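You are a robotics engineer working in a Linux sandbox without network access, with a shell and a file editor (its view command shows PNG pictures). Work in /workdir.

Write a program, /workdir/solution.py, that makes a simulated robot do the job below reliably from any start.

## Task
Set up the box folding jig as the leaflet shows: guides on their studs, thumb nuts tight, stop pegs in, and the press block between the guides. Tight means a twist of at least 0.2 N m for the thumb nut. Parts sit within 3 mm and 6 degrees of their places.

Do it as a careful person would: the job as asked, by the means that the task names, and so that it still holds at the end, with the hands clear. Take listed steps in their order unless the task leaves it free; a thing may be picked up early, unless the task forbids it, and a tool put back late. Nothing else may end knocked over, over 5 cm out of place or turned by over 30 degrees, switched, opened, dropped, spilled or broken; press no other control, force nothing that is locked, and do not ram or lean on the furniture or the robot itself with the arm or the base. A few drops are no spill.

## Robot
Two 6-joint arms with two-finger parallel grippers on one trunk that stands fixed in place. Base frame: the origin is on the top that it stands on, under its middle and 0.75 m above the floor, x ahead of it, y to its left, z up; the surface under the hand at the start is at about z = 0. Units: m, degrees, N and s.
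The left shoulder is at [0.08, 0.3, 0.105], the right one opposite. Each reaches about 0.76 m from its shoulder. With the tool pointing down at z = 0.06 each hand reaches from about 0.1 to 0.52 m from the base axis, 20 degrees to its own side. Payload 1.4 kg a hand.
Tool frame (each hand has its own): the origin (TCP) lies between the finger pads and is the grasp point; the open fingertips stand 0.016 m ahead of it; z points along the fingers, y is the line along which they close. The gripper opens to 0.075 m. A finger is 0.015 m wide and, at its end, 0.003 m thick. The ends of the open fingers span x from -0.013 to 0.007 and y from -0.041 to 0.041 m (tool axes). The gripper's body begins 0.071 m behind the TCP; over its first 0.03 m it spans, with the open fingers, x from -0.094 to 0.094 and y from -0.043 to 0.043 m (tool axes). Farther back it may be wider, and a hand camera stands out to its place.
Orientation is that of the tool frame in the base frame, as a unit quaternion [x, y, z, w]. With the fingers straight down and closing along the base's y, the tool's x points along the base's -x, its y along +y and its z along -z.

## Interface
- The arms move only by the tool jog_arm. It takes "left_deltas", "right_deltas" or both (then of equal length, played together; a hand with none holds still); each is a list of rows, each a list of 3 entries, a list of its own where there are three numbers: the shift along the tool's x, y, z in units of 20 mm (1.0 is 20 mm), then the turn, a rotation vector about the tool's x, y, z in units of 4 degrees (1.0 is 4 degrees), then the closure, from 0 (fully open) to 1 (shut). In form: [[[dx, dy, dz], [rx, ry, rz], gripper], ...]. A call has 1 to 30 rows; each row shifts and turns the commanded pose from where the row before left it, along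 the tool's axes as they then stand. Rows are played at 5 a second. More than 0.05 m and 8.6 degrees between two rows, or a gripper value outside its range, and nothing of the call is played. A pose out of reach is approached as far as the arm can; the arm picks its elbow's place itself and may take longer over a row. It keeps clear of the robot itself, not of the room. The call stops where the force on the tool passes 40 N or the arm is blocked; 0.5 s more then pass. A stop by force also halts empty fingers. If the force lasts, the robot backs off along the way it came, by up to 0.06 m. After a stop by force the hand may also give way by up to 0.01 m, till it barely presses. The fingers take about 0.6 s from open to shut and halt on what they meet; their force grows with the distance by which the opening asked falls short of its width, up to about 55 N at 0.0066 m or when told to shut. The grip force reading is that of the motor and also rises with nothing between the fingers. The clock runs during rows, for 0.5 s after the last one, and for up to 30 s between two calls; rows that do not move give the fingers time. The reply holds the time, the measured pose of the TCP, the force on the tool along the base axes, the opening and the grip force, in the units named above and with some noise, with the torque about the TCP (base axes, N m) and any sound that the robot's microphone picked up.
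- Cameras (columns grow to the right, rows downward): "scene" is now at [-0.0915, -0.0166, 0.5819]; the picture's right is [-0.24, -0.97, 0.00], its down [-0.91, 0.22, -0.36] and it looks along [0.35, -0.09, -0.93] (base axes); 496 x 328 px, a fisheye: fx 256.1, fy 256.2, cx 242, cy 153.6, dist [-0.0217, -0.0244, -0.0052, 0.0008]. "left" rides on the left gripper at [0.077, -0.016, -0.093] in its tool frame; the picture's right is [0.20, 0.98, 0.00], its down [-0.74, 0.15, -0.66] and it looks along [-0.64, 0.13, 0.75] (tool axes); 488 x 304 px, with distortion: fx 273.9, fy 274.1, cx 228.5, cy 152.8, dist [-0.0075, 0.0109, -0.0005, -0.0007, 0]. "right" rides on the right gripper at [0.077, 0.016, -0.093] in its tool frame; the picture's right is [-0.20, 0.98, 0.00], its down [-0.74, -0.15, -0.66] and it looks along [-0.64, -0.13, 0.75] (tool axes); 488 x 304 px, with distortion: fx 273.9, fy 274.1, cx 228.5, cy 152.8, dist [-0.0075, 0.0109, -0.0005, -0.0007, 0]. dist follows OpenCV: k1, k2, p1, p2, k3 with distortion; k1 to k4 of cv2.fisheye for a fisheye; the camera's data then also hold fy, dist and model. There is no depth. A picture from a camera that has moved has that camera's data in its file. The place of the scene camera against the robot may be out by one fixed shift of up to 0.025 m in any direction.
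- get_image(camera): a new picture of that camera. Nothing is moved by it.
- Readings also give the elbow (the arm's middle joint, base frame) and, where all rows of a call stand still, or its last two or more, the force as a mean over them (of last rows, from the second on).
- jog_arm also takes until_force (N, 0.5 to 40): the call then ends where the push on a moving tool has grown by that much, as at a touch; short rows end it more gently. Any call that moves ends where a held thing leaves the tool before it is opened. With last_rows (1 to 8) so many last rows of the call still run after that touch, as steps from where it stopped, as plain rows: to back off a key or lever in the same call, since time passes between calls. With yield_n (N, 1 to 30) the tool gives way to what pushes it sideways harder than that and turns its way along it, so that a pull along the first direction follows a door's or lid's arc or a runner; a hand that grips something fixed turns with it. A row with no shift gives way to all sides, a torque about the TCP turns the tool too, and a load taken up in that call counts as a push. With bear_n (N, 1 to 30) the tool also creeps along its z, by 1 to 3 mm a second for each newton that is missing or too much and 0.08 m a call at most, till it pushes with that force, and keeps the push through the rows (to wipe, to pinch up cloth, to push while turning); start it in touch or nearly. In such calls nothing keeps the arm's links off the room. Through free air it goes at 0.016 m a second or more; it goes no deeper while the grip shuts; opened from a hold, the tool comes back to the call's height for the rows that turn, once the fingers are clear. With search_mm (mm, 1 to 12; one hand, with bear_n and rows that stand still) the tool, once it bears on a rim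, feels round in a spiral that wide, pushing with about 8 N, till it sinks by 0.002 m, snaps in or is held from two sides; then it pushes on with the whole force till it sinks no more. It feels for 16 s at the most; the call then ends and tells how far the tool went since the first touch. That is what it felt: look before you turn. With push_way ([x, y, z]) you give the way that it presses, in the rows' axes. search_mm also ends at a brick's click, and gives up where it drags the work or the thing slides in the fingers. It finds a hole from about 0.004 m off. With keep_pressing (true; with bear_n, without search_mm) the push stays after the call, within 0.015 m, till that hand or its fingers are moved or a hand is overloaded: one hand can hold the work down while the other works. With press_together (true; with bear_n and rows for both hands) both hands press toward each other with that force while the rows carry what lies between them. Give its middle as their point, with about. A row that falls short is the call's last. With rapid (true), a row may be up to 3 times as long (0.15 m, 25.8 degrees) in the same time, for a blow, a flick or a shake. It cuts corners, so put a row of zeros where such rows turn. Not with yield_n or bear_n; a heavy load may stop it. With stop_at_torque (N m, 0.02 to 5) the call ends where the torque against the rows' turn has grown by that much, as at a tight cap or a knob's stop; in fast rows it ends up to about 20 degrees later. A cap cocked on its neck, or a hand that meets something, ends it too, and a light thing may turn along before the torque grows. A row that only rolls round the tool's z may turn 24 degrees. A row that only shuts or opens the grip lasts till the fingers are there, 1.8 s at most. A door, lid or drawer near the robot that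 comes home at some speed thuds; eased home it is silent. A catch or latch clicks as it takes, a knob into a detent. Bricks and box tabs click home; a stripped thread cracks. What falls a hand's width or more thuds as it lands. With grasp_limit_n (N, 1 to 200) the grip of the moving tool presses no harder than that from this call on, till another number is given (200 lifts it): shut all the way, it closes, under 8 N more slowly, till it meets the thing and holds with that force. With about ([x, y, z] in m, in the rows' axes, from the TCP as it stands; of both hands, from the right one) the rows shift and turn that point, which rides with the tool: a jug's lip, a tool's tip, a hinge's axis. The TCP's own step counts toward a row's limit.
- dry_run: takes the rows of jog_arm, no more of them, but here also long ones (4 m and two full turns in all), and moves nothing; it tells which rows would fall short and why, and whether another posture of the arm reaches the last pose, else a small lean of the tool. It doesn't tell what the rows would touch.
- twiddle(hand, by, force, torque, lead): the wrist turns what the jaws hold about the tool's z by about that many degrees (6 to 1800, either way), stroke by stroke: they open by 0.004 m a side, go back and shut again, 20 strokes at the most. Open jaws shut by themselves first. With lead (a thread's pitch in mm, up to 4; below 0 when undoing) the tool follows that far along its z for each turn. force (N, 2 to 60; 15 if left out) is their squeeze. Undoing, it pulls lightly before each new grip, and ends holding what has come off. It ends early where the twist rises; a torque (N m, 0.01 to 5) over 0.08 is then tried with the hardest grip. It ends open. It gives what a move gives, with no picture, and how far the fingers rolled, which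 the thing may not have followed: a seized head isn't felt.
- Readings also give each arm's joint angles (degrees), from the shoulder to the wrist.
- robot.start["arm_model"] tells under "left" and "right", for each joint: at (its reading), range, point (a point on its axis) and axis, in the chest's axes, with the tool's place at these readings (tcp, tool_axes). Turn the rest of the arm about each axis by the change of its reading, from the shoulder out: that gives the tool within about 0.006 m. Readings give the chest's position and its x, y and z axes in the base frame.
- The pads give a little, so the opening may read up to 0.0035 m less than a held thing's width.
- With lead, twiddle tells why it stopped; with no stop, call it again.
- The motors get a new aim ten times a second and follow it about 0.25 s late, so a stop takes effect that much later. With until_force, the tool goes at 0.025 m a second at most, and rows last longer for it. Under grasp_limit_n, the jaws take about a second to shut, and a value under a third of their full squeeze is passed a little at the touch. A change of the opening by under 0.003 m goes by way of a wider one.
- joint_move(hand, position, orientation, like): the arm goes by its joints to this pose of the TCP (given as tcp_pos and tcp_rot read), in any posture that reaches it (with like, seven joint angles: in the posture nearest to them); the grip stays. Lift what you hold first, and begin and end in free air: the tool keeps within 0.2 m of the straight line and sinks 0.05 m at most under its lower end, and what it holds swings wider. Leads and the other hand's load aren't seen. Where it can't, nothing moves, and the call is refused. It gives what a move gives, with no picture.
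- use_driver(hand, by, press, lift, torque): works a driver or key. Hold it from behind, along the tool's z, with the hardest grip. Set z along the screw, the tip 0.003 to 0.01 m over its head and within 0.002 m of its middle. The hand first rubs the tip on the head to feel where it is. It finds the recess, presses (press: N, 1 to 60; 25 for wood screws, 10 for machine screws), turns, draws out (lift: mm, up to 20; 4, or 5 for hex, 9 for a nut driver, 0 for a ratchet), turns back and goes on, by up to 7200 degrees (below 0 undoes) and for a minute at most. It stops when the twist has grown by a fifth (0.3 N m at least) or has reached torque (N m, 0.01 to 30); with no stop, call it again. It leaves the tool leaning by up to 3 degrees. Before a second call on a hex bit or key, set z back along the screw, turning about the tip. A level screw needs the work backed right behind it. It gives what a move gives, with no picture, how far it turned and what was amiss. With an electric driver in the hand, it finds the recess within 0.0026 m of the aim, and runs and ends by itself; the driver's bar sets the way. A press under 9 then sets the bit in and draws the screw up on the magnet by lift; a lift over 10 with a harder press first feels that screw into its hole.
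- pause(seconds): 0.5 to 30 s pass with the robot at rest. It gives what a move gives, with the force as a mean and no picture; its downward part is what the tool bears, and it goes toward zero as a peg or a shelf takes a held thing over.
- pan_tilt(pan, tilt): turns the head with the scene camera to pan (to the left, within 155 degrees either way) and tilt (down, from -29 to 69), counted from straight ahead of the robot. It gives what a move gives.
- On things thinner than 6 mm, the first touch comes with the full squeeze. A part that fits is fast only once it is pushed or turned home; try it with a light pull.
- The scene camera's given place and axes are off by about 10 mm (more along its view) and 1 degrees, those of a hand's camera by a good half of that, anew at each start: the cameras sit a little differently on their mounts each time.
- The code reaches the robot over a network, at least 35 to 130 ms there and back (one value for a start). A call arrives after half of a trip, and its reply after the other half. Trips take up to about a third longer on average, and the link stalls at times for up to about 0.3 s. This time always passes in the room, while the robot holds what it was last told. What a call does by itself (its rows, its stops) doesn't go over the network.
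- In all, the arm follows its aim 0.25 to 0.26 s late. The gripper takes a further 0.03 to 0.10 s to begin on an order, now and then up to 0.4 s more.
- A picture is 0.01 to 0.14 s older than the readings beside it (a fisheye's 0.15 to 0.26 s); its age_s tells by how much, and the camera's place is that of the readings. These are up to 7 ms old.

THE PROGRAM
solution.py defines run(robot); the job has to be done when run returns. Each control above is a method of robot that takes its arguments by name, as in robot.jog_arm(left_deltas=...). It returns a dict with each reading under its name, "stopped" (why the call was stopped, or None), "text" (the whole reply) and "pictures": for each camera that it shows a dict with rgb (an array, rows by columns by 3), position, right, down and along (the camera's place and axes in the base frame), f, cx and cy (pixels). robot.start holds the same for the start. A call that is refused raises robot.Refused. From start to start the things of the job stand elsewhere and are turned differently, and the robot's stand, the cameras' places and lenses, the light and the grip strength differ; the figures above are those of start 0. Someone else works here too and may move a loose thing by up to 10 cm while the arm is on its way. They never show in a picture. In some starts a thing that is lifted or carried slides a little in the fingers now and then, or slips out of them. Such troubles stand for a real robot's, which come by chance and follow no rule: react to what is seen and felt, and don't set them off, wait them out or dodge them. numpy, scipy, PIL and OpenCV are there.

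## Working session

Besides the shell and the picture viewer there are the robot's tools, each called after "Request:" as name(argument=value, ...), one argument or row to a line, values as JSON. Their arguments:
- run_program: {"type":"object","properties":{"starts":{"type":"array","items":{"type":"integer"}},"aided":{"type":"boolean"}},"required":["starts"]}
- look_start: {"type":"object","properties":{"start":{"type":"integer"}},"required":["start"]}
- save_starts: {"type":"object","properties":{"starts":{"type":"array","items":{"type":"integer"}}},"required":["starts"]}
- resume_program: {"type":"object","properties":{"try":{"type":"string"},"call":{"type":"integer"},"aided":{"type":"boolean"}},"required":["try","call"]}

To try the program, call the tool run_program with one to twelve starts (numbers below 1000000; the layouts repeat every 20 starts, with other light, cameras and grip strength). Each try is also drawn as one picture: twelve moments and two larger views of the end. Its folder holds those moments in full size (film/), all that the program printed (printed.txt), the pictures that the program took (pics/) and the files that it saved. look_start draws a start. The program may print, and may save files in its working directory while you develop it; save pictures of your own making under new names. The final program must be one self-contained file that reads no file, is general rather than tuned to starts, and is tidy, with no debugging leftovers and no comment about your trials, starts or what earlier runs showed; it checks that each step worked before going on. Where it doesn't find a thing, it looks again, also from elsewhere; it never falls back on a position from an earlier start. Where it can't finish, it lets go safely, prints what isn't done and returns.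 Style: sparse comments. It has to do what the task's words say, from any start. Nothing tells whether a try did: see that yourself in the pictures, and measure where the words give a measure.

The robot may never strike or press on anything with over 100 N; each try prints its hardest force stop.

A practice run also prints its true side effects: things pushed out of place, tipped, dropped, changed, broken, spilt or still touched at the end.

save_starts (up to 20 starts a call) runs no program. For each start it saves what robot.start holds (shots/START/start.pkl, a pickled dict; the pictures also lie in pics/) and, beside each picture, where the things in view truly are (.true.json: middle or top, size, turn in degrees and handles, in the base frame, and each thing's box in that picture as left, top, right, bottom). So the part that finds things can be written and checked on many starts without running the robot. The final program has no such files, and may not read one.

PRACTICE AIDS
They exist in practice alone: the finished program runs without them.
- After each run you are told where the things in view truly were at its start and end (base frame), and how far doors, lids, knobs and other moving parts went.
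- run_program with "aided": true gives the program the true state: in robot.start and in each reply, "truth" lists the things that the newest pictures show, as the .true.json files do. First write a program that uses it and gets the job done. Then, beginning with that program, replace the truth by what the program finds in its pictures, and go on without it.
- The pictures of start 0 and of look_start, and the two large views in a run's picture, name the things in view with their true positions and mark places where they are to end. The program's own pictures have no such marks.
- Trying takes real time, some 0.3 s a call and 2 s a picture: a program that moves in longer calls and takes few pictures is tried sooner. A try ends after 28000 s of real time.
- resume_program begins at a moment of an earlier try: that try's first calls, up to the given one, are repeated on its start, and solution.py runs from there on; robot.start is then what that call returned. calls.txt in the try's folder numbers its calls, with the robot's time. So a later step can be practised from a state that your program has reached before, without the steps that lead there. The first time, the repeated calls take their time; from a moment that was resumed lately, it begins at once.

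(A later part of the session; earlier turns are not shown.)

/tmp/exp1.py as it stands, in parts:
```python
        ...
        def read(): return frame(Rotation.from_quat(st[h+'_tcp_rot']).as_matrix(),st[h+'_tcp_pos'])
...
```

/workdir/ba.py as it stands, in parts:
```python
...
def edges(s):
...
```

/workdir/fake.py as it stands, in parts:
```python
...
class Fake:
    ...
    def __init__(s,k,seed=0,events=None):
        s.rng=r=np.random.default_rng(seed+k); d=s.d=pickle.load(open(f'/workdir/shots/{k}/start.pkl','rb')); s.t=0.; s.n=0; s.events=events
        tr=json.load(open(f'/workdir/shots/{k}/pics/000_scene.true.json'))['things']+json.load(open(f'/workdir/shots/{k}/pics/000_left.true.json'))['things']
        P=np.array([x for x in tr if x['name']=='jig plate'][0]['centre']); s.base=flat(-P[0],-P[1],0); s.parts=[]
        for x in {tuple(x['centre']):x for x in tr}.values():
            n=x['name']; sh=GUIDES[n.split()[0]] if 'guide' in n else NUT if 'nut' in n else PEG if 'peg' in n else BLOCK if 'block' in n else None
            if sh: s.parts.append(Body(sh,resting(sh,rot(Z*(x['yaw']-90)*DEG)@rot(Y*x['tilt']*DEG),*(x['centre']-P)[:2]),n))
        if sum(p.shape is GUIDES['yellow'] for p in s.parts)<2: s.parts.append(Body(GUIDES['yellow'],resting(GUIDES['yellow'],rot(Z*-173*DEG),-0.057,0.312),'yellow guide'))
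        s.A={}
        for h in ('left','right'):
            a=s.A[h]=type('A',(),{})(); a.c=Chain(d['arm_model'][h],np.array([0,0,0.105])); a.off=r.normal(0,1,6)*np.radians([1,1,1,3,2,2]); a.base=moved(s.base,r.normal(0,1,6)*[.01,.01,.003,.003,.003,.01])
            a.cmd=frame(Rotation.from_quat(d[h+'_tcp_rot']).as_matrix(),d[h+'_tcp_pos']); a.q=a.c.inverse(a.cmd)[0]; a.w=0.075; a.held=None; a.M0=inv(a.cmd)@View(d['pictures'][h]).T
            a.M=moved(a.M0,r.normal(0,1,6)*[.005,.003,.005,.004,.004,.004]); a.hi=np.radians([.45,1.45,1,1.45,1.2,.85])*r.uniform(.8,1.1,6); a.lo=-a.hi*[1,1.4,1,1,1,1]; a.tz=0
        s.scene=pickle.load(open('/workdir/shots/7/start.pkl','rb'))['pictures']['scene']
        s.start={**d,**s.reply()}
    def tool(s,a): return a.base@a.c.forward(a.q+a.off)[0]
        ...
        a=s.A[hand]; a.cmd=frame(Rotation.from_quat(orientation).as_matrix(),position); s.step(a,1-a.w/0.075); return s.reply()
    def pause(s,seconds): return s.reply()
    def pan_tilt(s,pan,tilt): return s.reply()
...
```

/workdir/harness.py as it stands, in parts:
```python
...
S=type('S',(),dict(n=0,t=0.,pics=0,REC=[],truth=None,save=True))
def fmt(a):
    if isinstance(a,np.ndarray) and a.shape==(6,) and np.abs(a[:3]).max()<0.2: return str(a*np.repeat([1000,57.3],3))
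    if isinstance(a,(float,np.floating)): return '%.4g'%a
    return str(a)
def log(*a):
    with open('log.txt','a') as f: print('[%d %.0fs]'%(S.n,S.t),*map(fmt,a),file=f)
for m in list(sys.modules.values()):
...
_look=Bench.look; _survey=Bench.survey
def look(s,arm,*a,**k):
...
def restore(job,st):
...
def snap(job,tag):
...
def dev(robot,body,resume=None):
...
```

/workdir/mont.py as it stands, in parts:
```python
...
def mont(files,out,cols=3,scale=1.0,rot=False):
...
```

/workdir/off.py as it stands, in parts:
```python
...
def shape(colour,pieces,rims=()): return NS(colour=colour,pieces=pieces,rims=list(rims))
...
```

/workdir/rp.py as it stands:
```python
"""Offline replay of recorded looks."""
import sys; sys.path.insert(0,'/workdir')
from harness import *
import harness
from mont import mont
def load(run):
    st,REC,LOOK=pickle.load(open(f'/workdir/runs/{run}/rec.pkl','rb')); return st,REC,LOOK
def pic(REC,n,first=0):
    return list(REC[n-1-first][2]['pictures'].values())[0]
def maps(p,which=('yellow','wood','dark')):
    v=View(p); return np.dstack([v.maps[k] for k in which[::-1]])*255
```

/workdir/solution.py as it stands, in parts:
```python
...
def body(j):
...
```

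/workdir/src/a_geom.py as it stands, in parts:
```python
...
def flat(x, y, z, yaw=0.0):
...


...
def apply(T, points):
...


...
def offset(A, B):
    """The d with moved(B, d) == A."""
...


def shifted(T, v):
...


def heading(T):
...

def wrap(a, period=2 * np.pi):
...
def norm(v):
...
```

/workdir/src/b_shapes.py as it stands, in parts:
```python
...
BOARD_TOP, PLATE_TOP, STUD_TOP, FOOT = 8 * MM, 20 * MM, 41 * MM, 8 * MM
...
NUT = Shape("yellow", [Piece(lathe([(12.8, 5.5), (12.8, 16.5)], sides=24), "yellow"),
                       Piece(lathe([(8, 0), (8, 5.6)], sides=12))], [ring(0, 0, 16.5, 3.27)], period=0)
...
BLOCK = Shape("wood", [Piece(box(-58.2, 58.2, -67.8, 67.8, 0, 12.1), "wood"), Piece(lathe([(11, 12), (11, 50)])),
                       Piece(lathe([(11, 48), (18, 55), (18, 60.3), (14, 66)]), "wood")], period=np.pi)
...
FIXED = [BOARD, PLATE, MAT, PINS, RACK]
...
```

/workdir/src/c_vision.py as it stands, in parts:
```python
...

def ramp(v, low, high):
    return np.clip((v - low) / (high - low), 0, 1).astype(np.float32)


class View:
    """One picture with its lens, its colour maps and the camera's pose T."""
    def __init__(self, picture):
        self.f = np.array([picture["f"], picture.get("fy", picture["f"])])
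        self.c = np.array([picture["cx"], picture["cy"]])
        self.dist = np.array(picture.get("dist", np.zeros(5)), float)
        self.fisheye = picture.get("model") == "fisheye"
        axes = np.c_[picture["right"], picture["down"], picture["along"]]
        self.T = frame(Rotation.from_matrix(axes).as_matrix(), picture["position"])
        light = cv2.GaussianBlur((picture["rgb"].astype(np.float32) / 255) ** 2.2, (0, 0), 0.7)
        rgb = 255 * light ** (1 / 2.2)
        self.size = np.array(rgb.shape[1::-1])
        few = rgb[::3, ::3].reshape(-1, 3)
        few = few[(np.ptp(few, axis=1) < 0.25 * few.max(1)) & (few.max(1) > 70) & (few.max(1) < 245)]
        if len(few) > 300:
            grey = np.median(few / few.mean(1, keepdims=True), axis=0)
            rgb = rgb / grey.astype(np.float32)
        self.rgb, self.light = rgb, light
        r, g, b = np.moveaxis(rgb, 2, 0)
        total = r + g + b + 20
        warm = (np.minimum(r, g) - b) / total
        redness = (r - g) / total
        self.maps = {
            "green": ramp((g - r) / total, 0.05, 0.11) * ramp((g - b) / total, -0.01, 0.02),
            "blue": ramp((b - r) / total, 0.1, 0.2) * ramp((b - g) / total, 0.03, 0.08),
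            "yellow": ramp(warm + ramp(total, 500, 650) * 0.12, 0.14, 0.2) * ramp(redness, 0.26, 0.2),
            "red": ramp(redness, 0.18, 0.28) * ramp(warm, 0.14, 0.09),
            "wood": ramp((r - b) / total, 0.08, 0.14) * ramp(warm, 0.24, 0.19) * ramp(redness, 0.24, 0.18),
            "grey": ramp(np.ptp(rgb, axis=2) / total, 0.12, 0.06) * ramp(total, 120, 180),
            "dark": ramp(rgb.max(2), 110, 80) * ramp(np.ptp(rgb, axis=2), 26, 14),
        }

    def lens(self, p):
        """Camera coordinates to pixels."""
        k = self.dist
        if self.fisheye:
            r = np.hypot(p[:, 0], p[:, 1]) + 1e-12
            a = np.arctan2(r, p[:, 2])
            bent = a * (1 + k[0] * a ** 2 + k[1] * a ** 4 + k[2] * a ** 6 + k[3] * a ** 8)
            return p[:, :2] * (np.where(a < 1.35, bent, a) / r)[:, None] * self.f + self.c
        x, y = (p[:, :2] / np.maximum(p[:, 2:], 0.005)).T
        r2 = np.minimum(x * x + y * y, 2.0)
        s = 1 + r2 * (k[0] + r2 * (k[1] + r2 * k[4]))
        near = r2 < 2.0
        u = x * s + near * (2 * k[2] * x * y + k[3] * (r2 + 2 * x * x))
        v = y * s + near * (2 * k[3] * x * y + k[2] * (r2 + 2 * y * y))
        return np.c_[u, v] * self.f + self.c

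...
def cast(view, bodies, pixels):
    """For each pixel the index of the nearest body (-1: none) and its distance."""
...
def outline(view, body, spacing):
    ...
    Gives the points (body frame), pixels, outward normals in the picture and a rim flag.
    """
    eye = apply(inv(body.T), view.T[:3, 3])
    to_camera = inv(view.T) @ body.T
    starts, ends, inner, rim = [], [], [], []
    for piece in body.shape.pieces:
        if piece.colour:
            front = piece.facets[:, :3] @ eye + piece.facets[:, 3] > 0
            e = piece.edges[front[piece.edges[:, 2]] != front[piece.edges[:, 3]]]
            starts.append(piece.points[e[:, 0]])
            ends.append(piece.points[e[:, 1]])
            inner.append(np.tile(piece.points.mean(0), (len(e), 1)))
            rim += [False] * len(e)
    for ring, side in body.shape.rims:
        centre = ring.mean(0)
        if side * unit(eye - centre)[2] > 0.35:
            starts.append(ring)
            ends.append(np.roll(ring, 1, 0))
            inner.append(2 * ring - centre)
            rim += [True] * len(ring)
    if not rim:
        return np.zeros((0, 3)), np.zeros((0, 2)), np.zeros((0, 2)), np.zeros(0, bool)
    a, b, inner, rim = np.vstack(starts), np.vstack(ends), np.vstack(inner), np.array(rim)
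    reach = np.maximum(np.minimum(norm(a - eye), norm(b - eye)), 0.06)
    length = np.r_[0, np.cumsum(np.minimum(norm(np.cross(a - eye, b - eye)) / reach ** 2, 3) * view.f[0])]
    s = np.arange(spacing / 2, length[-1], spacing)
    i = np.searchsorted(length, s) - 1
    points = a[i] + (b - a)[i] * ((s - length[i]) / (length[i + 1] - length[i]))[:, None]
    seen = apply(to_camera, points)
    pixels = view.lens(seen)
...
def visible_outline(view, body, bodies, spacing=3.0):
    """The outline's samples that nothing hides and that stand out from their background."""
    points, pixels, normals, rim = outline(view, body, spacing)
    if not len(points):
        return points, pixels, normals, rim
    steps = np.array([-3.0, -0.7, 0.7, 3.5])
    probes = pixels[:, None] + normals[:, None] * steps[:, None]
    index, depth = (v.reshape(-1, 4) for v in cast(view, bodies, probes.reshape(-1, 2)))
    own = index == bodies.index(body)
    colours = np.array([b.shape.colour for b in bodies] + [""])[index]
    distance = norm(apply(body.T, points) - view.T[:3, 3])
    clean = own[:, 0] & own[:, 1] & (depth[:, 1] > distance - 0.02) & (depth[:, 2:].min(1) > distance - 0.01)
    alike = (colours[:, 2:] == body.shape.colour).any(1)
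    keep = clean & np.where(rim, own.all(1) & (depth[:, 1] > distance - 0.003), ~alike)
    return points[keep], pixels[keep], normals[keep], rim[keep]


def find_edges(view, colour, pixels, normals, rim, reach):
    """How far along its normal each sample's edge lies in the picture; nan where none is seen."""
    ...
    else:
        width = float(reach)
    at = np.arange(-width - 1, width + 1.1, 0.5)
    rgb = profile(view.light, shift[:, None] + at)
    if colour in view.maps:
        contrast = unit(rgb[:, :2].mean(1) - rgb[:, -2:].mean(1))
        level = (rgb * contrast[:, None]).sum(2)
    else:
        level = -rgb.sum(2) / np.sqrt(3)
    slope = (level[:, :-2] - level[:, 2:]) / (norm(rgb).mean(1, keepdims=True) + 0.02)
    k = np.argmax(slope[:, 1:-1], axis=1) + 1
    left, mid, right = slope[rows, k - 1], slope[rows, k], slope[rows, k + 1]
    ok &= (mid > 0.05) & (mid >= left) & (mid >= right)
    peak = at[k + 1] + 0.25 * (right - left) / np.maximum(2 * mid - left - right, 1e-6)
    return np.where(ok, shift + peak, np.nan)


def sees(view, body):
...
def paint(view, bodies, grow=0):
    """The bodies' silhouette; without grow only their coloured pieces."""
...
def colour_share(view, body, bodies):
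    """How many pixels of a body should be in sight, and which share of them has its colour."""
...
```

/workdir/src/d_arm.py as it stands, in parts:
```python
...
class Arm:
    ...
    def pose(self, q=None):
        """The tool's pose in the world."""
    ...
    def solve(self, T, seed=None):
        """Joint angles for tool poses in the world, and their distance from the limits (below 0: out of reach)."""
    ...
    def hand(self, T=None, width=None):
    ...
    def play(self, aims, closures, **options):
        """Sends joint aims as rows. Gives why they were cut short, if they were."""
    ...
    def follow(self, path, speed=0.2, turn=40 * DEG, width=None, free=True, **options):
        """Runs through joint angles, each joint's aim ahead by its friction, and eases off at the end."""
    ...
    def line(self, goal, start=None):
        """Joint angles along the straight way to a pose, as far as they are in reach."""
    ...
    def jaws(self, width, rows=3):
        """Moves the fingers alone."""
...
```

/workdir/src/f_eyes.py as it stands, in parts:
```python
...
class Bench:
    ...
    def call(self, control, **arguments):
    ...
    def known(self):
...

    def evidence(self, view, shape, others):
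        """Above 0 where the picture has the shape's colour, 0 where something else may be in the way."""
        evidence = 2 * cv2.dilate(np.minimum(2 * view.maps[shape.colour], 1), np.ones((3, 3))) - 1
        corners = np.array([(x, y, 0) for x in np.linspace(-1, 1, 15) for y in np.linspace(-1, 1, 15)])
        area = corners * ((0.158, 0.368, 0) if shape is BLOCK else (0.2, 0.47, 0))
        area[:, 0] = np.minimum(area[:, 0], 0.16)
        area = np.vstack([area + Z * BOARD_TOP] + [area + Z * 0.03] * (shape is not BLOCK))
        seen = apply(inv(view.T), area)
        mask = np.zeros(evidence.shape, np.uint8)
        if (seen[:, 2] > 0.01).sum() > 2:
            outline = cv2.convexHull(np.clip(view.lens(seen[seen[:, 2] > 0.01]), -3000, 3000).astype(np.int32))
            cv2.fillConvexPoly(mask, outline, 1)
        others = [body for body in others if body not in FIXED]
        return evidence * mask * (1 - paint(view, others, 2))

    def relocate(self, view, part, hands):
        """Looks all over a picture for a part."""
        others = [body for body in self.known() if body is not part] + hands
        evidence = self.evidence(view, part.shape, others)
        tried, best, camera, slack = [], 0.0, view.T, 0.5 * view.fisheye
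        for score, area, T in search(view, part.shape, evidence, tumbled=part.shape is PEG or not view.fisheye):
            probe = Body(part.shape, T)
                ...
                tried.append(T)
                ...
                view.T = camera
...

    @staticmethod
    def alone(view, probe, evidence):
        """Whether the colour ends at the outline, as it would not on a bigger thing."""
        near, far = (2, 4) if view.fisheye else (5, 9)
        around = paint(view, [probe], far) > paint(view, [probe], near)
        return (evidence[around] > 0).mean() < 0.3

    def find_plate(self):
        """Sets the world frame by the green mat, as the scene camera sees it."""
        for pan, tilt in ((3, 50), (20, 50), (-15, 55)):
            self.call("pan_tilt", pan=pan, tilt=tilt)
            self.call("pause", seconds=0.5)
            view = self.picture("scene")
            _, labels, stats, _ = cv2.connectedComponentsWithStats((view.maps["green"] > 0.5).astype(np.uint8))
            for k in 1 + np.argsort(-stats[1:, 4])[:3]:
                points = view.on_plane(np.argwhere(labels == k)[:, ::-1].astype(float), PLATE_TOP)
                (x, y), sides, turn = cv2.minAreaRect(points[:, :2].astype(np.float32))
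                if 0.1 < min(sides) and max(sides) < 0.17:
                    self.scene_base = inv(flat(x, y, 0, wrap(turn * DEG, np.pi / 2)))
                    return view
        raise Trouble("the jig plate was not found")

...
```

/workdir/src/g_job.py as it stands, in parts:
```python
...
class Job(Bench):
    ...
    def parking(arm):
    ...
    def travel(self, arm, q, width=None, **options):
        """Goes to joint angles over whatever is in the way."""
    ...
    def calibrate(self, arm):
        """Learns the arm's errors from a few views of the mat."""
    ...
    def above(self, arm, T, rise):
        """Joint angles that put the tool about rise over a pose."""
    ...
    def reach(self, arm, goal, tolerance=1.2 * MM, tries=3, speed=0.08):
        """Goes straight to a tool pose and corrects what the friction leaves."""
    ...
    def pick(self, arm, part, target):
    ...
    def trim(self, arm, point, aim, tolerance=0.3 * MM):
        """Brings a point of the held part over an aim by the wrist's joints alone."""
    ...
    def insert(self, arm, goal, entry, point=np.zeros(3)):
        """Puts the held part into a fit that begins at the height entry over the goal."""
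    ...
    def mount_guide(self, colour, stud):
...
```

View /tmp/m.png

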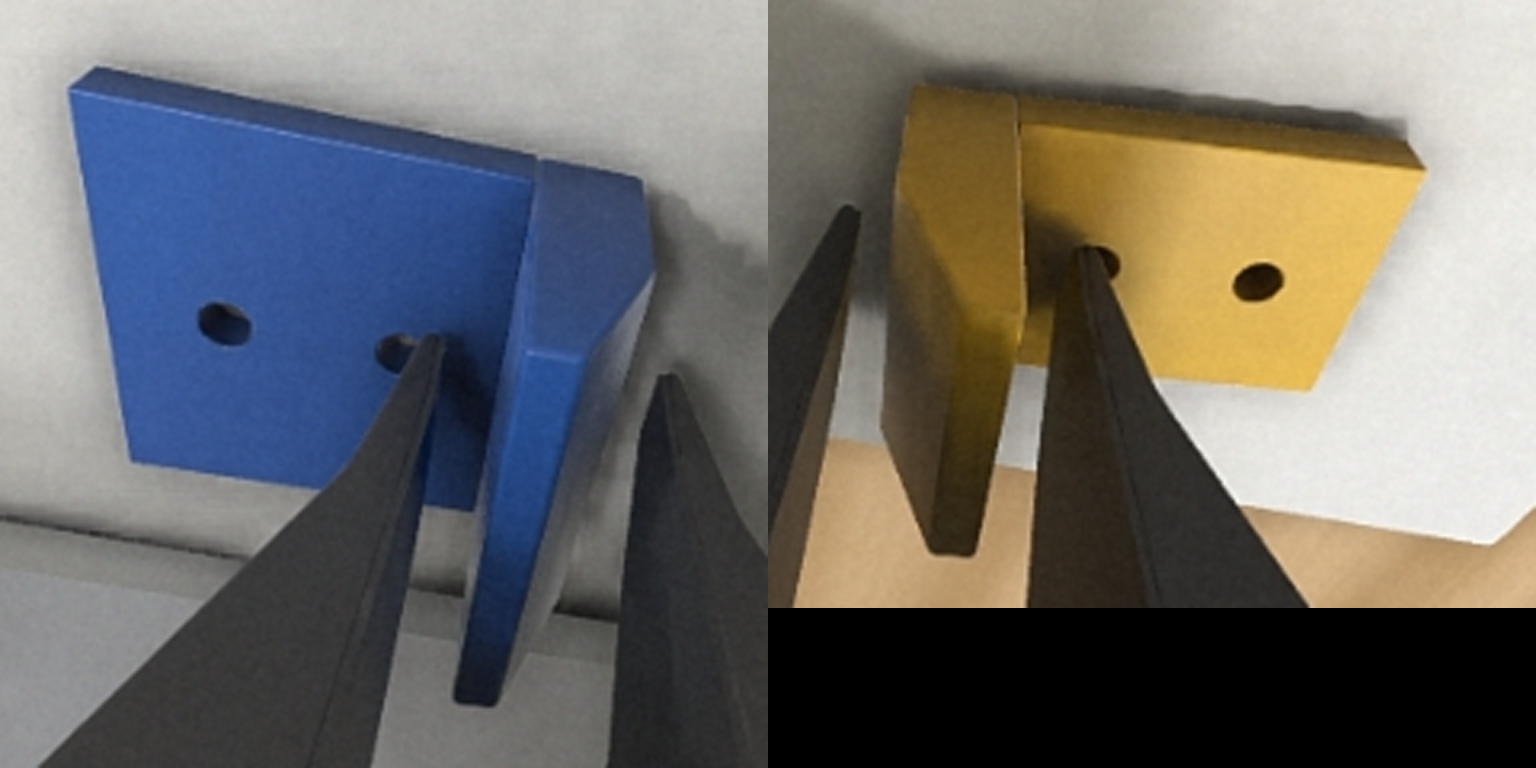

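```bash
cd /workdir && cat >> rp.py <<'E'
class Rb:
    start={}; Refused=Exception
    def __init__(s,o): s.o=o
    def get_image(s,camera): return s.o
def jobat(REC,L,first=0):
    n,side,pk,a,k,q,VT=L
    j=Job(Rb(REC[n-1-first][2])); restore(j,pickle.loads(pk)); return j,(j.left if side=='left' else j.right)
def ov(j,view,raw,bodies,tag='',k=1.5):
    im=cv2.resize(np.ascontiguousarray(raw[:,:,::-1]),None,fx=k,fy=k,interpolation=cv2.INTER_CUBIC)
    bodies=[b for b in bodies if sees(view,b)]
    for b in bodies:
        pts,px,nr,rim=visible_outline(view,b,bodies,3.0)
        if len(px):
            m=find_edges(view,b.shape.colour,px,nr,rim,3)
            for p,mm in zip(px,m): cv2.circle(im,tuple(np.round(((p+0.5)*k-0.5)*16).astype(int)),12,(0,255,0) if abs(mm)<1 else (0,0,255) if np.isnan(mm) else (255,0,255),-1,cv2.LINE_AA,4)
    cv2.putText(im,tag,(4,18),0,0.6,(255,0,255),2); return im
E
python - <<'E'
from rp import *
import glob,json
# colour statistics of parts vs backgrounds in the recorded pictures
import collections
D=collections.defaultdict(list)
for r in ('009_start7','009_start3','009_start1','009_start12'):
    st,REC,LOOK=load(r)
    for L in LOOK[3::2]:
        j,arm=jobat(REC,L); v=View(pic(REC,L[0])); v.T=L[6]
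        B=FIXED+[TABLE,LEAFLET]+j.parts+arm.hand()[:2]
        px=np.mgrid[:304:4,:488:4][::-1].reshape(2,-1).T.astype(float)
        i,dep=cast(v,B,px); I=i.reshape(76,122).astype(np.float32)
        ok=(cv2.erode(I,np.ones((5,5)))==cv2.dilate(I,np.ones((5,5)))).ravel()&(dep<0.3)
        c=v.rgb[::4,::4].reshape(-1,3)
        for k,b in enumerate(B): D[r[4:],b.shape.colour].append(c[ok&(i==k)])
for k in sorted(D,key=lambda k:k[::-1]):
    c=np.vstack(D[k])
    if len(c)<50: continue
    t=c.sum(1)+20; P=lambda x:np.round(np.percentile(x,[2,10,50,90,98])*100).astype(int)
    print(k,len(c),'r-b',P((c[:,0]-c[:,2])/t),'g-b',P((c[:,1]-c[:,2])/t),'r-g',P((c[:,0]-c[:,1])/t),'tot',P(t/100))
E
```

```text
('start1', 'blue') 4833 r-b [-36 -34 -31 -21  -9] g-b [-24 -23 -21 -15  -7] r-g [-13 -12 -10  -6  -2] tot [123 174 272 360 428]
('start12', 'blue') 9165 r-b [-37 -35 -31 -23 -14] g-b [-24 -23 -21 -16 -11] r-g [-13 -12 -10  -7  -4] tot [120 154 210 282 393]
('start3', 'blue') 3690 r-b [-39 -35 -31 -22 -16] g-b [-25 -23 -21 -16 -12] r-g [-13 -12 -10  -6  -5] tot [100 150 240 307 368]
('start7', 'blue') 5275 r-b [-37 -35 -32 -22 -11] g-b [-24 -23 -21 -15  -8] r-g [-13 -12 -10  -6  -3] tot [122 169 254 339 386]
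('start1', 'dark') 10251 r-b [-2 -1  0  3  7] g-b [-2 -1  0  1  4] r-g [-1  0  0  1  4] tot [ 95 121 177 207 242]
('start12', 'dark') 21361 r-b [-1 -1  0  3  9] g-b [-1 -1  0  2  5] r-g [0 0 0 2 4] tot [102 120 159 198 424]
('start3', 'dark') 8351 r-b [-2 -1  0  5 11] g-b [-2 -1  0  2  6] r-g [-1  0  0  2  5] tot [ 82 113 137 171 210]
('start7', 'dark') 11701 r-b [-2 -1  0  3  9] g-b [-2 -1  0  1  4] r-g [-1  0  0  2  4] tot [106 126 161 195 207]
('start1', 'green') 10827 r-b [-11 -11  -9  -8  -7] g-b [4 5 6 7 7] r-g [-18 -17 -15 -13 -11] tot [147 174 211 234 245]
('start12', 'green') 37192 r-b [-11 -11  -9  -7  -6] g-b [3 4 6 7 7] r-g [-18 -17 -15 -12 -10] tot [138 156 184 210 232]
('start3', 'green') 7227 r-b [-11 -11  -9  -8  -7] g-b [3 4 5 7 7] r-g [-18 -17 -15 -12 -11] tot [131 153 174 206 216]
('start7', 'green') 14350 r-b [-11 -11 -10  -8  -7] g-b [3 4 6 7 7] r-g [-18 -17 -15 -13 -11] tot [145 164 197 220 231]
('start1', 'grey') 10069 r-b [-1  0  0  1  1] g-b [-1  0  0  0  1] r-g [0 0 0 0 0] tot [322 421 666 731 763]
('start12', 'grey') 40119 r-b [-1  0  0  1  1] g-b [0 0 0 1 1] r-g [0 0 0 0 0] tot [308 366 569 636 657]
('start3', 'grey') 12675 r-b [-1 -1  0  1  2] g-b [-1 -1  0  1  1] r-g [0 0 0 0 1] tot [278 345 500 634 666]
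('start7', 'grey') 14417 r-b [-1 -1  0  1  2] g-b [-1 -1  0  1  2] r-g [0 0 0 0 1] tot [300 386 565 674 722]
('start1', 'paper') 3054 r-b [-3  0  1  1 20] g-b [-2  0  0  1 11] r-g [-1  0  0  0  9] tot [178 284 438 504 516]
('start12', 'paper') 8854 r-b [-3  0  0  2 21] g-b [-2  0  0  1 12] r-g [-1  0  0  1  9] tot [158 250 419 470 507]
('start3', 'paper') 5652 r-b [-4  0  1  3 21] g-b [-1  0  0  2 12] r-g [-2  0  0  1  9] tot [147 230 381 432 463]
('start7', 'paper') 6854 r-b [-3  0  0  2 20] g-b [-2  0  0  1 11] r-g [-1  0  0  1  9] tot [154 256 429 479 533]
('start1', 'steel') 5715 r-b [-6 -5 -1  0  2] g-b [-4 -3 -1  0  1] r-g [-2 -1  0  0  1] tot [329 374 430 518 593]
('start12', 'steel') 18293 r-b [-6 -3 -1  5  8] g-b [-4 -2  0  3  5] r-g [-1 -1  0  2  3] tot [279 304 390 537 614]
('start3', 'steel') 4268 r-b [-6 -4 -2  0  0] g-b [-4 -3 -2  0  0] r-g [-2 -1  0  0  0] tot [282 309 344 402 437]
('start7', 'steel') 6684 r-b [-6 -4 -1  0  2] g-b [-4 -3 -1  0  1] r-g [-2 -1  0  0  1] tot [302 339 416 510 564]
('start1', 'table') 4045 r-b [13 15 16 18 19] g-b [ 7  8  9 10 10] r-g [6 6 7 9 9] tot [267 292 397 496 578]
('start12', 'table') 5852 r-b [13 15 17 19 20] g-b [ 7  8  9 10 11] r-g [6 6 8 9 9] tot [247 310 362 432 482]
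('start3', 'table') 7498 r-b [ 9 12 15 18 19] g-b [ 4  6  9 10 10] r-g [5 5 7 8 9] tot [235 311 409 485 524]
('start7', 'table') 7400 r-b [10 13 16 18 19] g-b [ 5  7  9 10 10] r-g [5 6 7 8 9] tot [263 347 417 510 561]
('start12', 'wood') 869 r-b [16 16 17 19 20] g-b [ 9  9  9 10 11] r-g [7 7 7 8 9] tot [252 276 300 326 342]
('start1', 'yellow') 1641 r-b [24 28 37 40 42] g-b [15 19 26 29 31] r-g [ 8  9 10 11 12] tot [ 98 215 361 440 475]
('start12', 'yellow') 8245 r-b [-2 22 38 40 42] g-b [-1 15 27 29 30] r-g [-1  7 10 11 12] tot [ 98 178 322 442 493]
('start3', 'yellow') 1105 r-b [20 22 26 34 36] g-b [13 14 17 23 25] r-g [ 7  7  8 11 12] tot [128 216 374 502 521]
('start7', 'yellow') 2690 r-b [20 22 34 40 42] g-b [13 15 23 29 30] r-g [ 7  7 10 11 12] tot [101 214 344 509 555]
```

```bash
cd /workdir && python - <<'E'
s=open('src/c_vision.py').read()
a=s.index('        warm = (np.minimum(r, g) - b) / total'); b=s.index('    def lens(')
s=s[:a]+'''        yellowness, redness = (np.minimum(r, g) - b) / total, (r - g) / total
        red = ramp(redness, 0.15, 0.22) * ramp(yellowness, 0.14, 0.09)
        warm = ramp((r - b) / total, 0.07, 0.14) * (1 - red)
        self.maps = {
            "green": ramp(-redness, 0.04, 0.09) * ramp((g - b) / total, -0.01, 0.02),
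            "blue": ramp((b - r) / total, 0.06, 0.15) * ramp((b - g) / total, 0.02, 0.06),
            "yellow": warm * ramp(yellowness, 0.06, 0.12),
            "gold": warm * ramp(yellowness, 0.13, 0.18),
            "red": red,
            "wood": warm * ramp(yellowness, 0.22, 0.16),
            "grey": ramp(np.ptp(rgb, axis=2) / total, 0.12, 0.06) * ramp(total, 120, 180),
            "dark": ramp(rgb.max(2), 110, 80) * ramp(np.ptp(rgb, axis=2), 26, 14),
        }

'''+s[b:]
s=s.replace('''            e = piece.edges[front[piece.edges[:, 2]] != front[piece.edges[:, 3]]]
''','''            e = piece.edges[front[piece.edges[:, 2]] != front[piece.edges[:, 3]]]
            if len(piece.points) <= 12 and piece.colour in ("blue", "yellow"):
                facing = (piece.facets[:, :3] @ eye + piece.facets[:, 3]) / norm(eye - piece.centre)
                e = e[facing[e[:, 2:]].max(1) > GRAZING]
''')
s=s.replace('''def ramp(''','''GRAZING = 0.2
WARM = ["yellow", "wood", "table"]


def ramp(''',1)
s=s.replace('''    colours = np.array([b.shape.colour for b in bodies] + [""])[index]''','''    colours = np.array([b.shape.colour for b in bodies] + ["table"])[index]''')
s=s.replace('''    alike = (colours[:, 2:] == body.shape.colour).any(1)''','''    alike = np.isin(colours[:, 2:], WARM if body.shape.colour in WARM else body.shape.colour).any(1)''')
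s=s.replace("    if not rim:\n        return np.zeros((0, 3))","    if not rim:\n        return np.zeros((0, 3))")
open('src/c_vision.py','w').write(s)
s=open('src/f_eyes.py').read()
a=s.index('    def evidence('); b=s.index('    def relocate(')
s=s[:a]+'''    @staticmethod
    def region(view, x, y, heights):
        """The part of a picture that shows the space over a rectangle about the plate's middle."""
        grid = np.linspace(-1, 1, 25)
        seen = apply(inv(view.T), [(min(a * x, 0.16), b * y, z) for a in grid for b in grid for z in heights])
        mask = np.zeros(view.size[::-1], np.uint8)
        if (seen[:, 2] > 0.01).sum() > 2:
            corners = np.clip(view.lens(seen[seen[:, 2] > 0.01]), -3000, 3000)
            cv2.fillConvexPoly(mask, cv2.convexHull(corners.astype(np.int32)), 1)
        return mask

    def evidence(self, view, shape, others):
        """Above 0 where the picture has the shape's colour, 0 where it may be something else."""
        evidence = 2 * view.maps[shape.colour] - 1
        if shape.colour in WARM:
            sure = np.maximum(self.region(view, 0.155, 0.365, [BOARD_TOP]), view.maps["gold"] * (shape is not BLOCK))
            evidence = np.minimum(evidence, sure)
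        others = [body for body in others if body not in FIXED]
        return evidence * self.region(view, 0.25, 0.48, [0, 0.03]) * (1 - paint(view, others, 2))

'''+s[b:]
open('src/f_eyes.py','w').write(s)
E
cat > tv.py <<'E'
from rp import *
import c_vision
harness.S.save=False
runs=sys.argv[1:]; ims=[]; R=[]
for r in runs:
    st,REC,LOOK=load(r)
    for L in LOOK[3:60]:
        j,arm=jobat(REC,L)
        for p in j.parts: p.found=True
        before={p:p.T for p in j.parts}
        t=harness._look(j,arm,*L[3],**L[4])
        bad=[p.name for p in j.parts if not p.found]
        for p,(a,b) in t.items():
            if p in j.parts and a>100: R.append((b/a,colour_share(j.view,p,j.known()+arm.hand()[:2])[1]))
        low=[(p.name,b,a) for p,(a,b) in t.items() if p in j.parts and a>60 and b<0.7*a]
        if bad or low:
            print(r,L[0],bad,low); ims.append(ov(j,j.view,pic(REC,L[0])['rgb'],j.known(),'%s %d'%(r,L[0]),1))
print(np.percentile(R,[2,10,50,90],axis=0))
if ims: mont(ims[::len(ims)//12+1],'/tmp/m.png',3)
E
cd /tmp && cp /dev/null log.txt; cd /workdir; time python tv.py 009_start7 009_start3 009_start1 009_start12
```

```text
009_start7 47 [] [('blue guide', np.int64(138), 206)]
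009_start7 78 ['yellow guide'] [('blue guide', np.int64(50), 74)]
009_start7 81 ['yellow guide'] [('blue guide', np.int64(53), 77)]
009_start7 86 ['yellow guide'] [('blue guide', np.int64(50), 72)]
009_start7 91 ['yellow guide'] []
009_start7 98 ['yellow guide'] [('blue guide', np.int64(47), 72)]
009_start3 16 [] [('blue guide', np.int64(97), 145)]
009_start1 16 [] [('blue guide', np.int64(61), 92)]
009_start1 20 [] [('blue guide', np.int64(45), 69)]
009_start12 54 [] [('blue guide', np.int64(139), 199)]
009_start12 113 [] [('blue guide', np.int64(54), 78)]
009_start12 171 [] [('blue guide', np.int64(54), 78)]
009_start12 173 [] [('blue guide', np.int64(53), 76)]
009_start12 192 [] [('press block', np.int64(37), 61)]
009_start12 199 [] [('yellow guide', np.int64(0), 62)]
009_start12 225 [] [('press block', np.int64(36), 64)]
009_start12 236 [] [('yellow guide', np.int64(0), 63)]
009_start12 239 [] [('yellow guide', np.int64(1), 71)]
009_start12 241 [] [('yellow guide', np.int64(2), 89)]
[[0.7  0.82]
 [0.81 0.93]
 [0.94 0.96]
 [0.99 0.99]]
real	0m14.730s
user	0m14.489s
sys	0m0.416s
```

View /tmp/m.png

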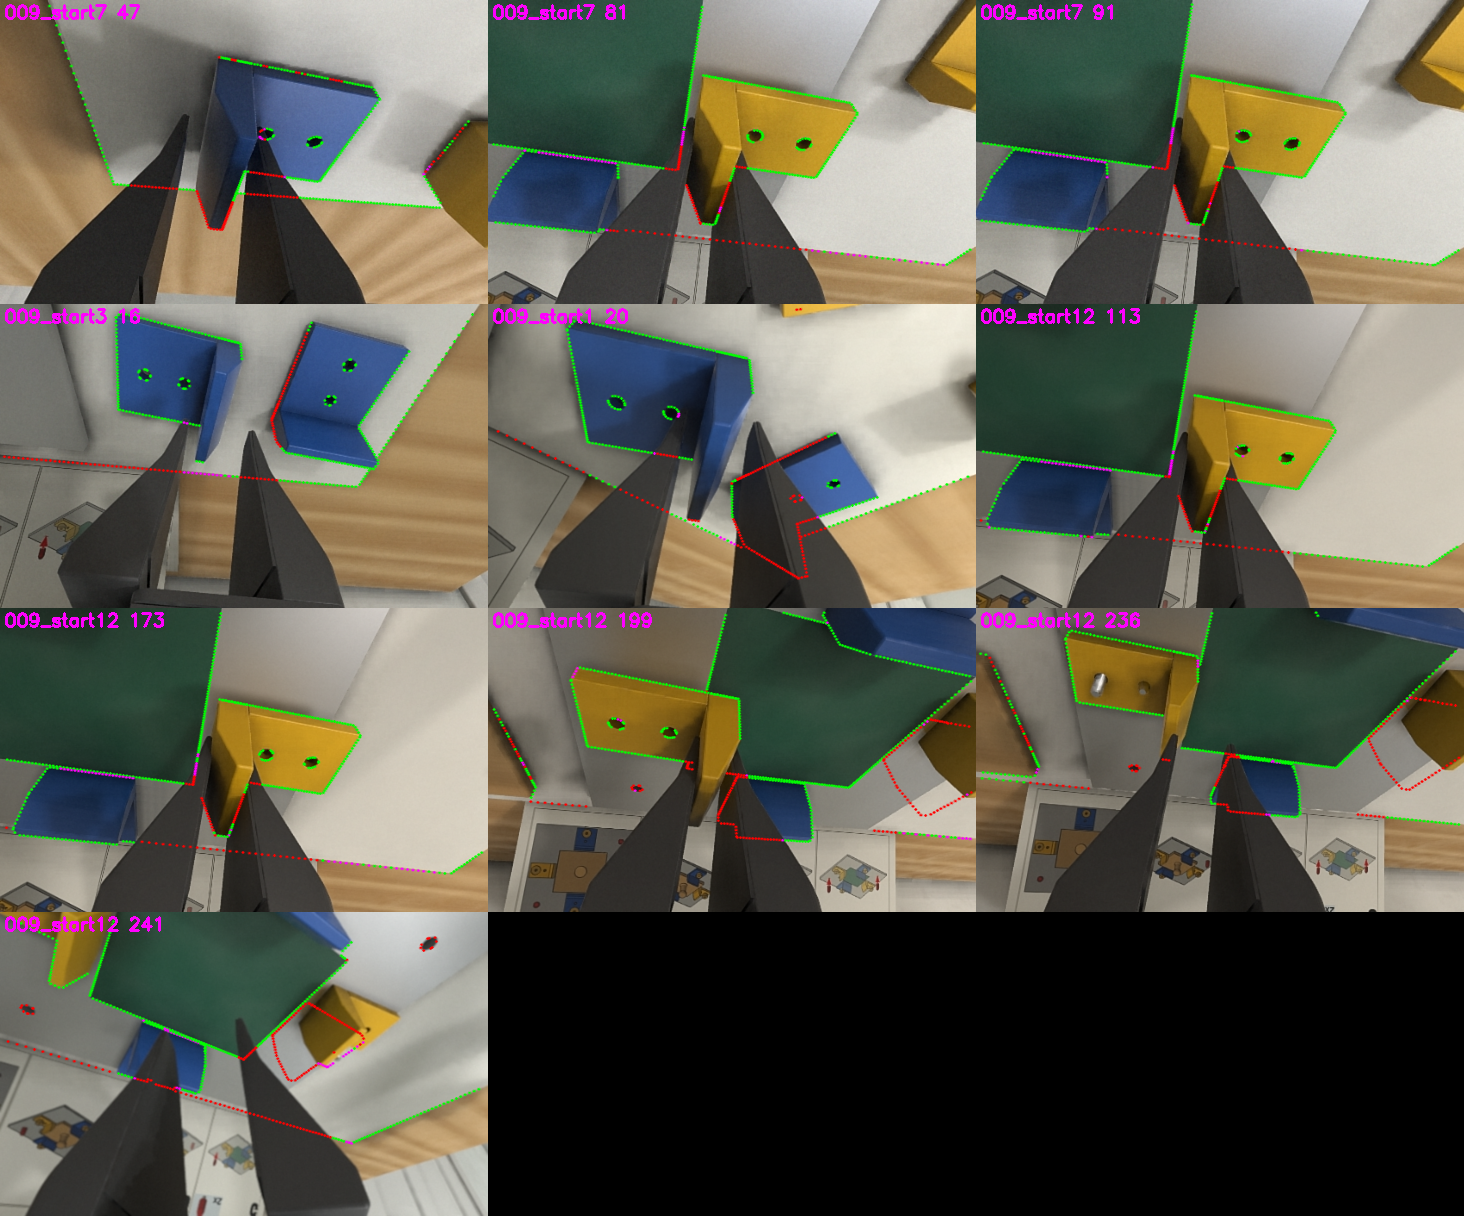

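```bash
cd /workdir && python - <<'E'
s=open('src/c_vision.py').read()
s=s.replace("level = -rgb.sum(2) / np.sqrt(3)","level = rgb.sum(2) / np.sqrt(3)")
open('src/c_vision.py','w').write(s)
s=open('harness.py').read()
s=s.replace("print('[%d %.0fs]'%(S.n,S.t),","print('[%d %.0fs r%.0f]'%(S.n,S.t,time.time()-T0),").replace("def fmt(a):","T0=time.time()\ndef fmt(a):")
s+='''
def truth(name):
    P=[x for x in S.truth or [] if x['name']=='jig plate']
    if P: S.P=np.array(P[0]['centre'])*[1,1,0]
    return [(np.round((np.array(x['centre'])-getattr(S,'P',0))*1000,1).tolist(),x['yaw'],x['tilt']) for x in S.truth or [] if name in x['name']]
'''
open('harness.py','w').write(s)
E
cat > solution.py <<'E'
import sys; sys.path.insert(0,'/workdir')
from harness import *
import e_plan
def body(j):
    own=j.robot.start['truth'] and min(abs(x['centre'][0]-0.315) for x in j.robot.start['truth'] if x['name']=='jig plate')<0.01
    j.start(); j.calibrate(j.left)
    j.mount_guide('yellow','right')
    j.travel(j.left,j.parking(j.left)); arm=j.right; j.calibrate(arm); snap(j,'calr')
    og=g_job.grips; g_job.grips=lambda s: og(s)[:1]
    part=max([p for p in j.parts if p.shape is NUT and p.found],key=lambda p:-abs(p.T[1,3]+0.24))
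    target=flat(0,-0.1235,0.028)
    grip,goal=j.pick(arm,part,target)
    entry=0.013; point=np.zeros(3)
    j.travel(arm,j.above(arm,goal@inv(arm.grip),entry+0.012)); j.look(arm)
    j.reach(arm,shifted(goal,Z*(entry+0.004))@inv(arm.grip),0.002)
    for _ in range(2):
        j.look(arm); here=part.T[:3,3]; log('hover',offset(part.T,goal),truth('nut'))
        if norm((goal[:3,3]-here)[:2])<0.0007: break
        j.trim(arm,point,goal[:3,3],0.0006)
    arm.follow(arm.line(shifted(goal,Z*0.006)@inv(arm.grip)),0.03,free=False)
    log('sunk',offset(part.T,goal),arm.force,np.degrees(arm.q)); j.look(arm); log(offset(part.T,goal),truth('nut')); snap(j,'on')
    def near(): return [t for t in truth('nut') if abs(t[0][1]+123)<25]
    if not own:
        for k in range(4):
            arm.held=None
            r=j.call('twiddle',hand='right',by=360,force=15,lead=2,torque=0.3)
            log('tool',arm.pose()[:3,3]*1000,np.degrees(arm.q),arm.force,arm.torque,arm.width)
            j.look(arm,unsure=part); log(part.T[:3,3]*1000,near())
    else:
        def arc(a,b,z):
            yaws=np.linspace(a,b,int(abs(b-a)/(6*DEG))+2)
            q,room=arm.solve([flat(0,-0.1235,z,y)@grip.T for y in yaws]); log('room',np.degrees(room.min()),np.degrees(q[[0,-1],5])); return q
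        y0=heading(arm.pose()@inv(grip.T)); mid=y0-arm.q[5]*arm.chain.axes[5,2]
        z=part.T[2,3]
        for k in range(8):
            y=heading(arm.pose()@inv(grip.T)); y=mid+wrap(y-mid)
            arm.follow(arc(y,mid-80*DEG,z-0.004),turn=80*DEG,free=False,rapid=True)
            log('turned',(arm.pose()@inv(grip.T))[:3,3]*1000,np.degrees(arm.q),arm.force,arm.torque,arm.width)
            arm.held=None; arm.play([arm.q+arm.lead.mean(0)],[arm.closure]); arm.jaws(0.042,2)
            j.look(arm,unsure=part); log(part.T[:3,3]*1000,near()); z=float(np.clip(part.T[2,3],0.028,0.041))
            arm.follow(arc(mid-80*DEG,mid+80*DEG,z),turn=80*DEG,rapid=True)
            log('back',(arm.pose()@inv(grip.T))[:3,3]*1000)
            arm.jaws(0,2)
def run(robot): dev(robot,body)
E
sed -i 's/    def pause(s,seconds)/    def twiddle(s,**k): return s.reply()\n    def pause(s,seconds)/; s/s.start={\*\*d,\*\*s.reply()}/s.start={**d,**s.reply(),"truth":tr}/' fake.py
python fake.py 7 >/dev/null; tail -22 /tmp/fk7/log.txt | cut -c1-200;  python fake.py 3 >/dev/null; tail -22 /tmp/fk3/log.txt | cut -c1-200
```

```text
[50 77s r10] hover [ 1.03  0.04 16.63  0.36 -0.19 -0.13] []
[50 77s r10] trim [-1.03 -0.04]
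[51 78s r10] trim [ 0.17 -0.14]
[52 78s r10]   look right [-0.01 -0.04  0.05  0.06  0.02 -0.01] mat 64/65 board 16/46 plate 11/11 yellow 58/58 press block 43/43 nut 49/49 nut 42/42
[52 78s r10] hover [-0.14  0.08 16.82  0.06 -0.09 -0.24] []
[53 80s r10] sunk [ 1.19  0.74 11.42  0.51 -0.79 -0.08] [0 0 0] [30.46 30.61 82.83 69.59 90.14 75.76]
[54 80s r10]   look right [-0.13  0.06 -0.05 -0.06  0.05  0.04] mat 69/69 board 15/46 plate 11/11 yellow 60/60 press block 48/48 nut 50/50 nut 38/38
[54 80s r10] [ 1.08  0.72 11.29  0.45 -0.77 -0.06] []
[54 80s r10] SNAP on
[55 81s r10] tool [   0.99 -122.98   57.38] [30.46 30.61 82.83 69.59 90.14 75.76] [0 0 0] [0 0 0] 0.02361
[56 81s r11]   look right [ 0.03  0.   -0.02 -0.01  0.01  0.  ] mat 69/69 board 15/46 plate 11/11 yellow 59/59 press block 47/47 nut 50/50 nut 38/38
[56 81s r11] [   1.15 -122.83   39.2 ] []
[57 81s r11] tool [   1.02 -122.97   57.36] [30.46 30.61 82.83 69.59 90.14 75.76] [0 0 0] [0 0 0] 0.02361
[58 81s r11]   look right [ 0.01  0.   -0.01 -0.    0.   -0.  ] mat 69/69 board 15/46 plate 11/11 yellow 59/59 press block 47/47 nut 50/50 nut 38/38
[58 81s r11] [   1.21 -122.82   39.15] []
[59 82s r11] tool [   1.04 -122.97   57.35] [30.46 30.61 82.83 69.59 90.14 75.76] [0 0 0] [0 0 0] 0.02361
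[60 82s r12]   look right [ 0.01 -0.   -0.01 -0.    0.    0.  ] mat 69/69 board 15/46 plate 11/11 yellow 58/58 press block 48/48 nut 50/50 nut 38/38
[60 82s r12] [   1.18 -122.76   39.2 ] []
[61 82s r12] tool [   1.05 -122.97   57.34] [30.46 30.61 82.83 69.59 90.14 75.76] [0 0 0] [0 0 0] 0.02361
[62 82s r12]   look right [ 0.01  0.   -0.01 -0.   -0.    0.  ] mat 69/69 board 15/46 plate 11/11 yellow 59/59 press block 48/48 nut 50/50 nut 38/38
[62 82s r12] [   1.18 -122.74   39.21] []
[62 82s r12] END real 12 cpu 20
[81 125s r12] [   3.14 -123.55   35.32] []
[81 125s r12] room 14.43 [ 69.71 -77.74]
[82 129s r12] back [   0.06 -123.31   34.18]
[83 130s r12] room 15.2 [-77.77  69.72]
[84 133s r12] turned [   0.87 -122.75   32.99] [40.9  29.03 82.95 66.14 90.51 69.85] [0 0 0] [0 0 0] 0.02349
[87 135s r13]   look right [ 0.09 -0.06 -0.05  0.02  0.01  0.03] mat 72/72 board 7/39 yellow 89/89 press block 74/74 nut 50/50 nut 41/41
[87 135s r13] [  -1.04 -121.52   33.2 ] []
[87 135s r13] room 14.78 [ 69.78 -77.68]
[88 139s r13] back [   0.91 -123.84   33.07]
[89 140s r13] room 15.65 [-77.52  69.73]
[90 143s r13] turned [   0.68 -122.96   32.09] [40.91 28.88 83.37 65.71 90.54 69.61] [0 0 0] [0 0 0] 0.02361
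[93 145s r13]   look right [-0.01 -0.05  0.04 -0.01 -0.01 -0.04] mat 72/72 board 7/37 yellow 89/89 press block 75/75 nut 50/50 nut 46/46
[93 145s r13] [   3.37 -124.5    32.8 ] []
[93 145s r13] room 14.89 [ 69.69 -77.76]
[94 148s r13] back [  -0.18 -122.9    31.89]
[95 149s r13] room 15.73 [-77.77  69.73]
[96 153s r13] turned [   1.15 -122.91   31.  ] [40.9  29.11 83.27 65.68 90.6  69.6 ] [0 0 0] [0 0 0] 0.02354
[99 155s r14]   look right [ 0.07 -0.01 -0.09  0.04  0.04  0.04] mat 72/72 board 7/37 yellow 95/95 press block 74/74 nut 49/49 nut 32/32
[99 155s r14] [  -1.57 -121.04   30.78] []
[99 155s r14] room 15.3 [ 69.79 -77.66]
[100 158s r14] back [  -1.   -124.34   31.62]
[101 159s r14] END real 13 cpu 22
```

Request:
run_program(
  starts=[7,4],
  aided=true,
)

```text
start 7: the program ran to its end; ended at 285 s after 71 calls; force stops 0; side effects: jig guide2 is still touched; picture: runs/010_start7/film.png
truly, at the start (base frame, m): blue guide middle [0.438, 0.255, 0.03], turned -87.0 degrees; blue guide middle [0.433, 0.363, 0.03], turned -96.0 degrees; yellow guide middle [0.308, 0.264, 0.03], turned -93.0 degrees; yellow guide middle [0.308, 0.367, 0.03], turned -83.0 degrees; stop peg middle [0.25, -0.172, 0.032], turned 90.0 degrees; stop peg middle [0.25, -0.238, 0.032], turned 90.0 degrees; wooden press block middle [0.435, -0.205, 0.041], turned -90.0 degrees; thumb nut middle [0.317, -0.132, 0.016], turned 90.0 degrees; thumb nut middle [0.317, -0.184, 0.016], turned 90.0 degrees; thumb nut middle [0.317, -0.236, 0.016], turned 90.0 degrees; thumb nut middle [0.317, -0.288, 0.016], turned 90.0 degrees; jig plate middle [0.365, 0.055, 0.025], turned -90.0 degrees; white parts board middle [0.365, 0.055, 0.01], turned -90.0 degrees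; jig leaflet middle [0.622, 0.055, 0.133], turned -90.0 degrees
truly, at the end (base frame, m): blue guide middle [0.438, 0.255, 0.03], turned -87.0 degrees; blue guide middle [0.433, 0.363, 0.03], turned -96.0 degrees; yellow guide middle [0.365, -0.051, 0.042], turned 1.0 degrees; yellow guide middle [0.308, 0.367, 0.03], turned -83.0 degrees; stop peg middle [0.25, -0.172, 0.032], turned 90.0 degrees; stop peg middle [0.25, -0.238, 0.032], turned 90.0 degrees; wooden press block middle [0.435, -0.205, 0.041], turned -90.0 degrees; thumb nut middle [0.317, -0.132, 0.016], turned 90.0 degrees; thumb nut middle [0.365, -0.069, 0.042], turned -56.0 degrees; thumb nut middle [0.317, -0.236, 0.016], turned 90.0 degrees; thumb nut middle [0.317, -0.288, 0.016], turned 90.0 degrees; white parts board middle [0.365, 0.055, 0.01], turned -90.0 degrees; jig plate middle [0.365, 0.055, 0.025], turned -90.0 degrees; jig leaflet middle [0.622, 0.055, 0.133], turned -90.0 degrees

start 4: the program ran to its end; ended at 187 s after 109 calls; force stops 0; side effects: jig nut1 is still touched; picture: runs/010_start4/film.png
truly, at the start (base frame, m): blue guide middle [0.383, 0.316, 0.03], turned -86.0 degrees; blue guide middle [0.383, 0.413, 0.03], turned -96.0 degrees; yellow guide middle [0.258, 0.314, 0.03], turned -93.0 degrees; stop peg middle [0.2, -0.122, 0.032], turned 90.0 degrees; stop peg middle [0.2, -0.188, 0.032], turned 90.0 degrees; wooden press block middle [0.385, -0.155, 0.041], turned -90.0 degrees; thumb nut middle [0.267, -0.082, 0.016], turned 90.0 degrees; thumb nut middle [0.267, -0.134, 0.016], turned 90.0 degrees; thumb nut middle [0.267, -0.186, 0.016], turned 90.0 degrees; thumb nut middle [0.267, -0.238, 0.016], turned 90.0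 degrees; jig plate middle [0.315, 0.105, 0.025], turned -90.0 degrees; white parts board middle [0.315, 0.105, 0.01], turned -90.0 degrees; jig leaflet middle [0.572, 0.105, 0.133], turned -90.0 degrees
truly, at the end (base frame, m): blue guide middle [0.383, 0.316, 0.03], turned -86.0 degrees; blue guide middle [0.383, 0.413, 0.03], turned -96.0 degrees; yellow guide middle [0.315, 0.0, 0.042], turned 3.0 degrees; yellow guide middle [0.258, 0.417, 0.03], turned -83.0 degrees; stop peg middle [0.2, -0.122, 0.032], turned 90.0 degrees; stop peg middle [0.2, -0.188, 0.032], turned 90.0 degrees; wooden press block middle [0.385, -0.155, 0.041], turned -90.0 degrees; thumb nut middle [0.267, -0.082, 0.016], turned 90.0 degrees; thumb nut middle [0.315, -0.018, 0.039], turned -11.0 degrees; thumb nut middle [0.267, -0.186, 0.016], turned 90.0 degrees; thumb nut middle [0.267, -0.238, 0.016], turned 90.0 degrees; white parts board middle [0.315, 0.105, 0.01], turned -90.0 degrees; jig plate middle [0.315, 0.105, 0.025], turned -90.0 degrees; jig leaflet middle [0.572, 0.105, 0.133], turned -90.0 degrees
```

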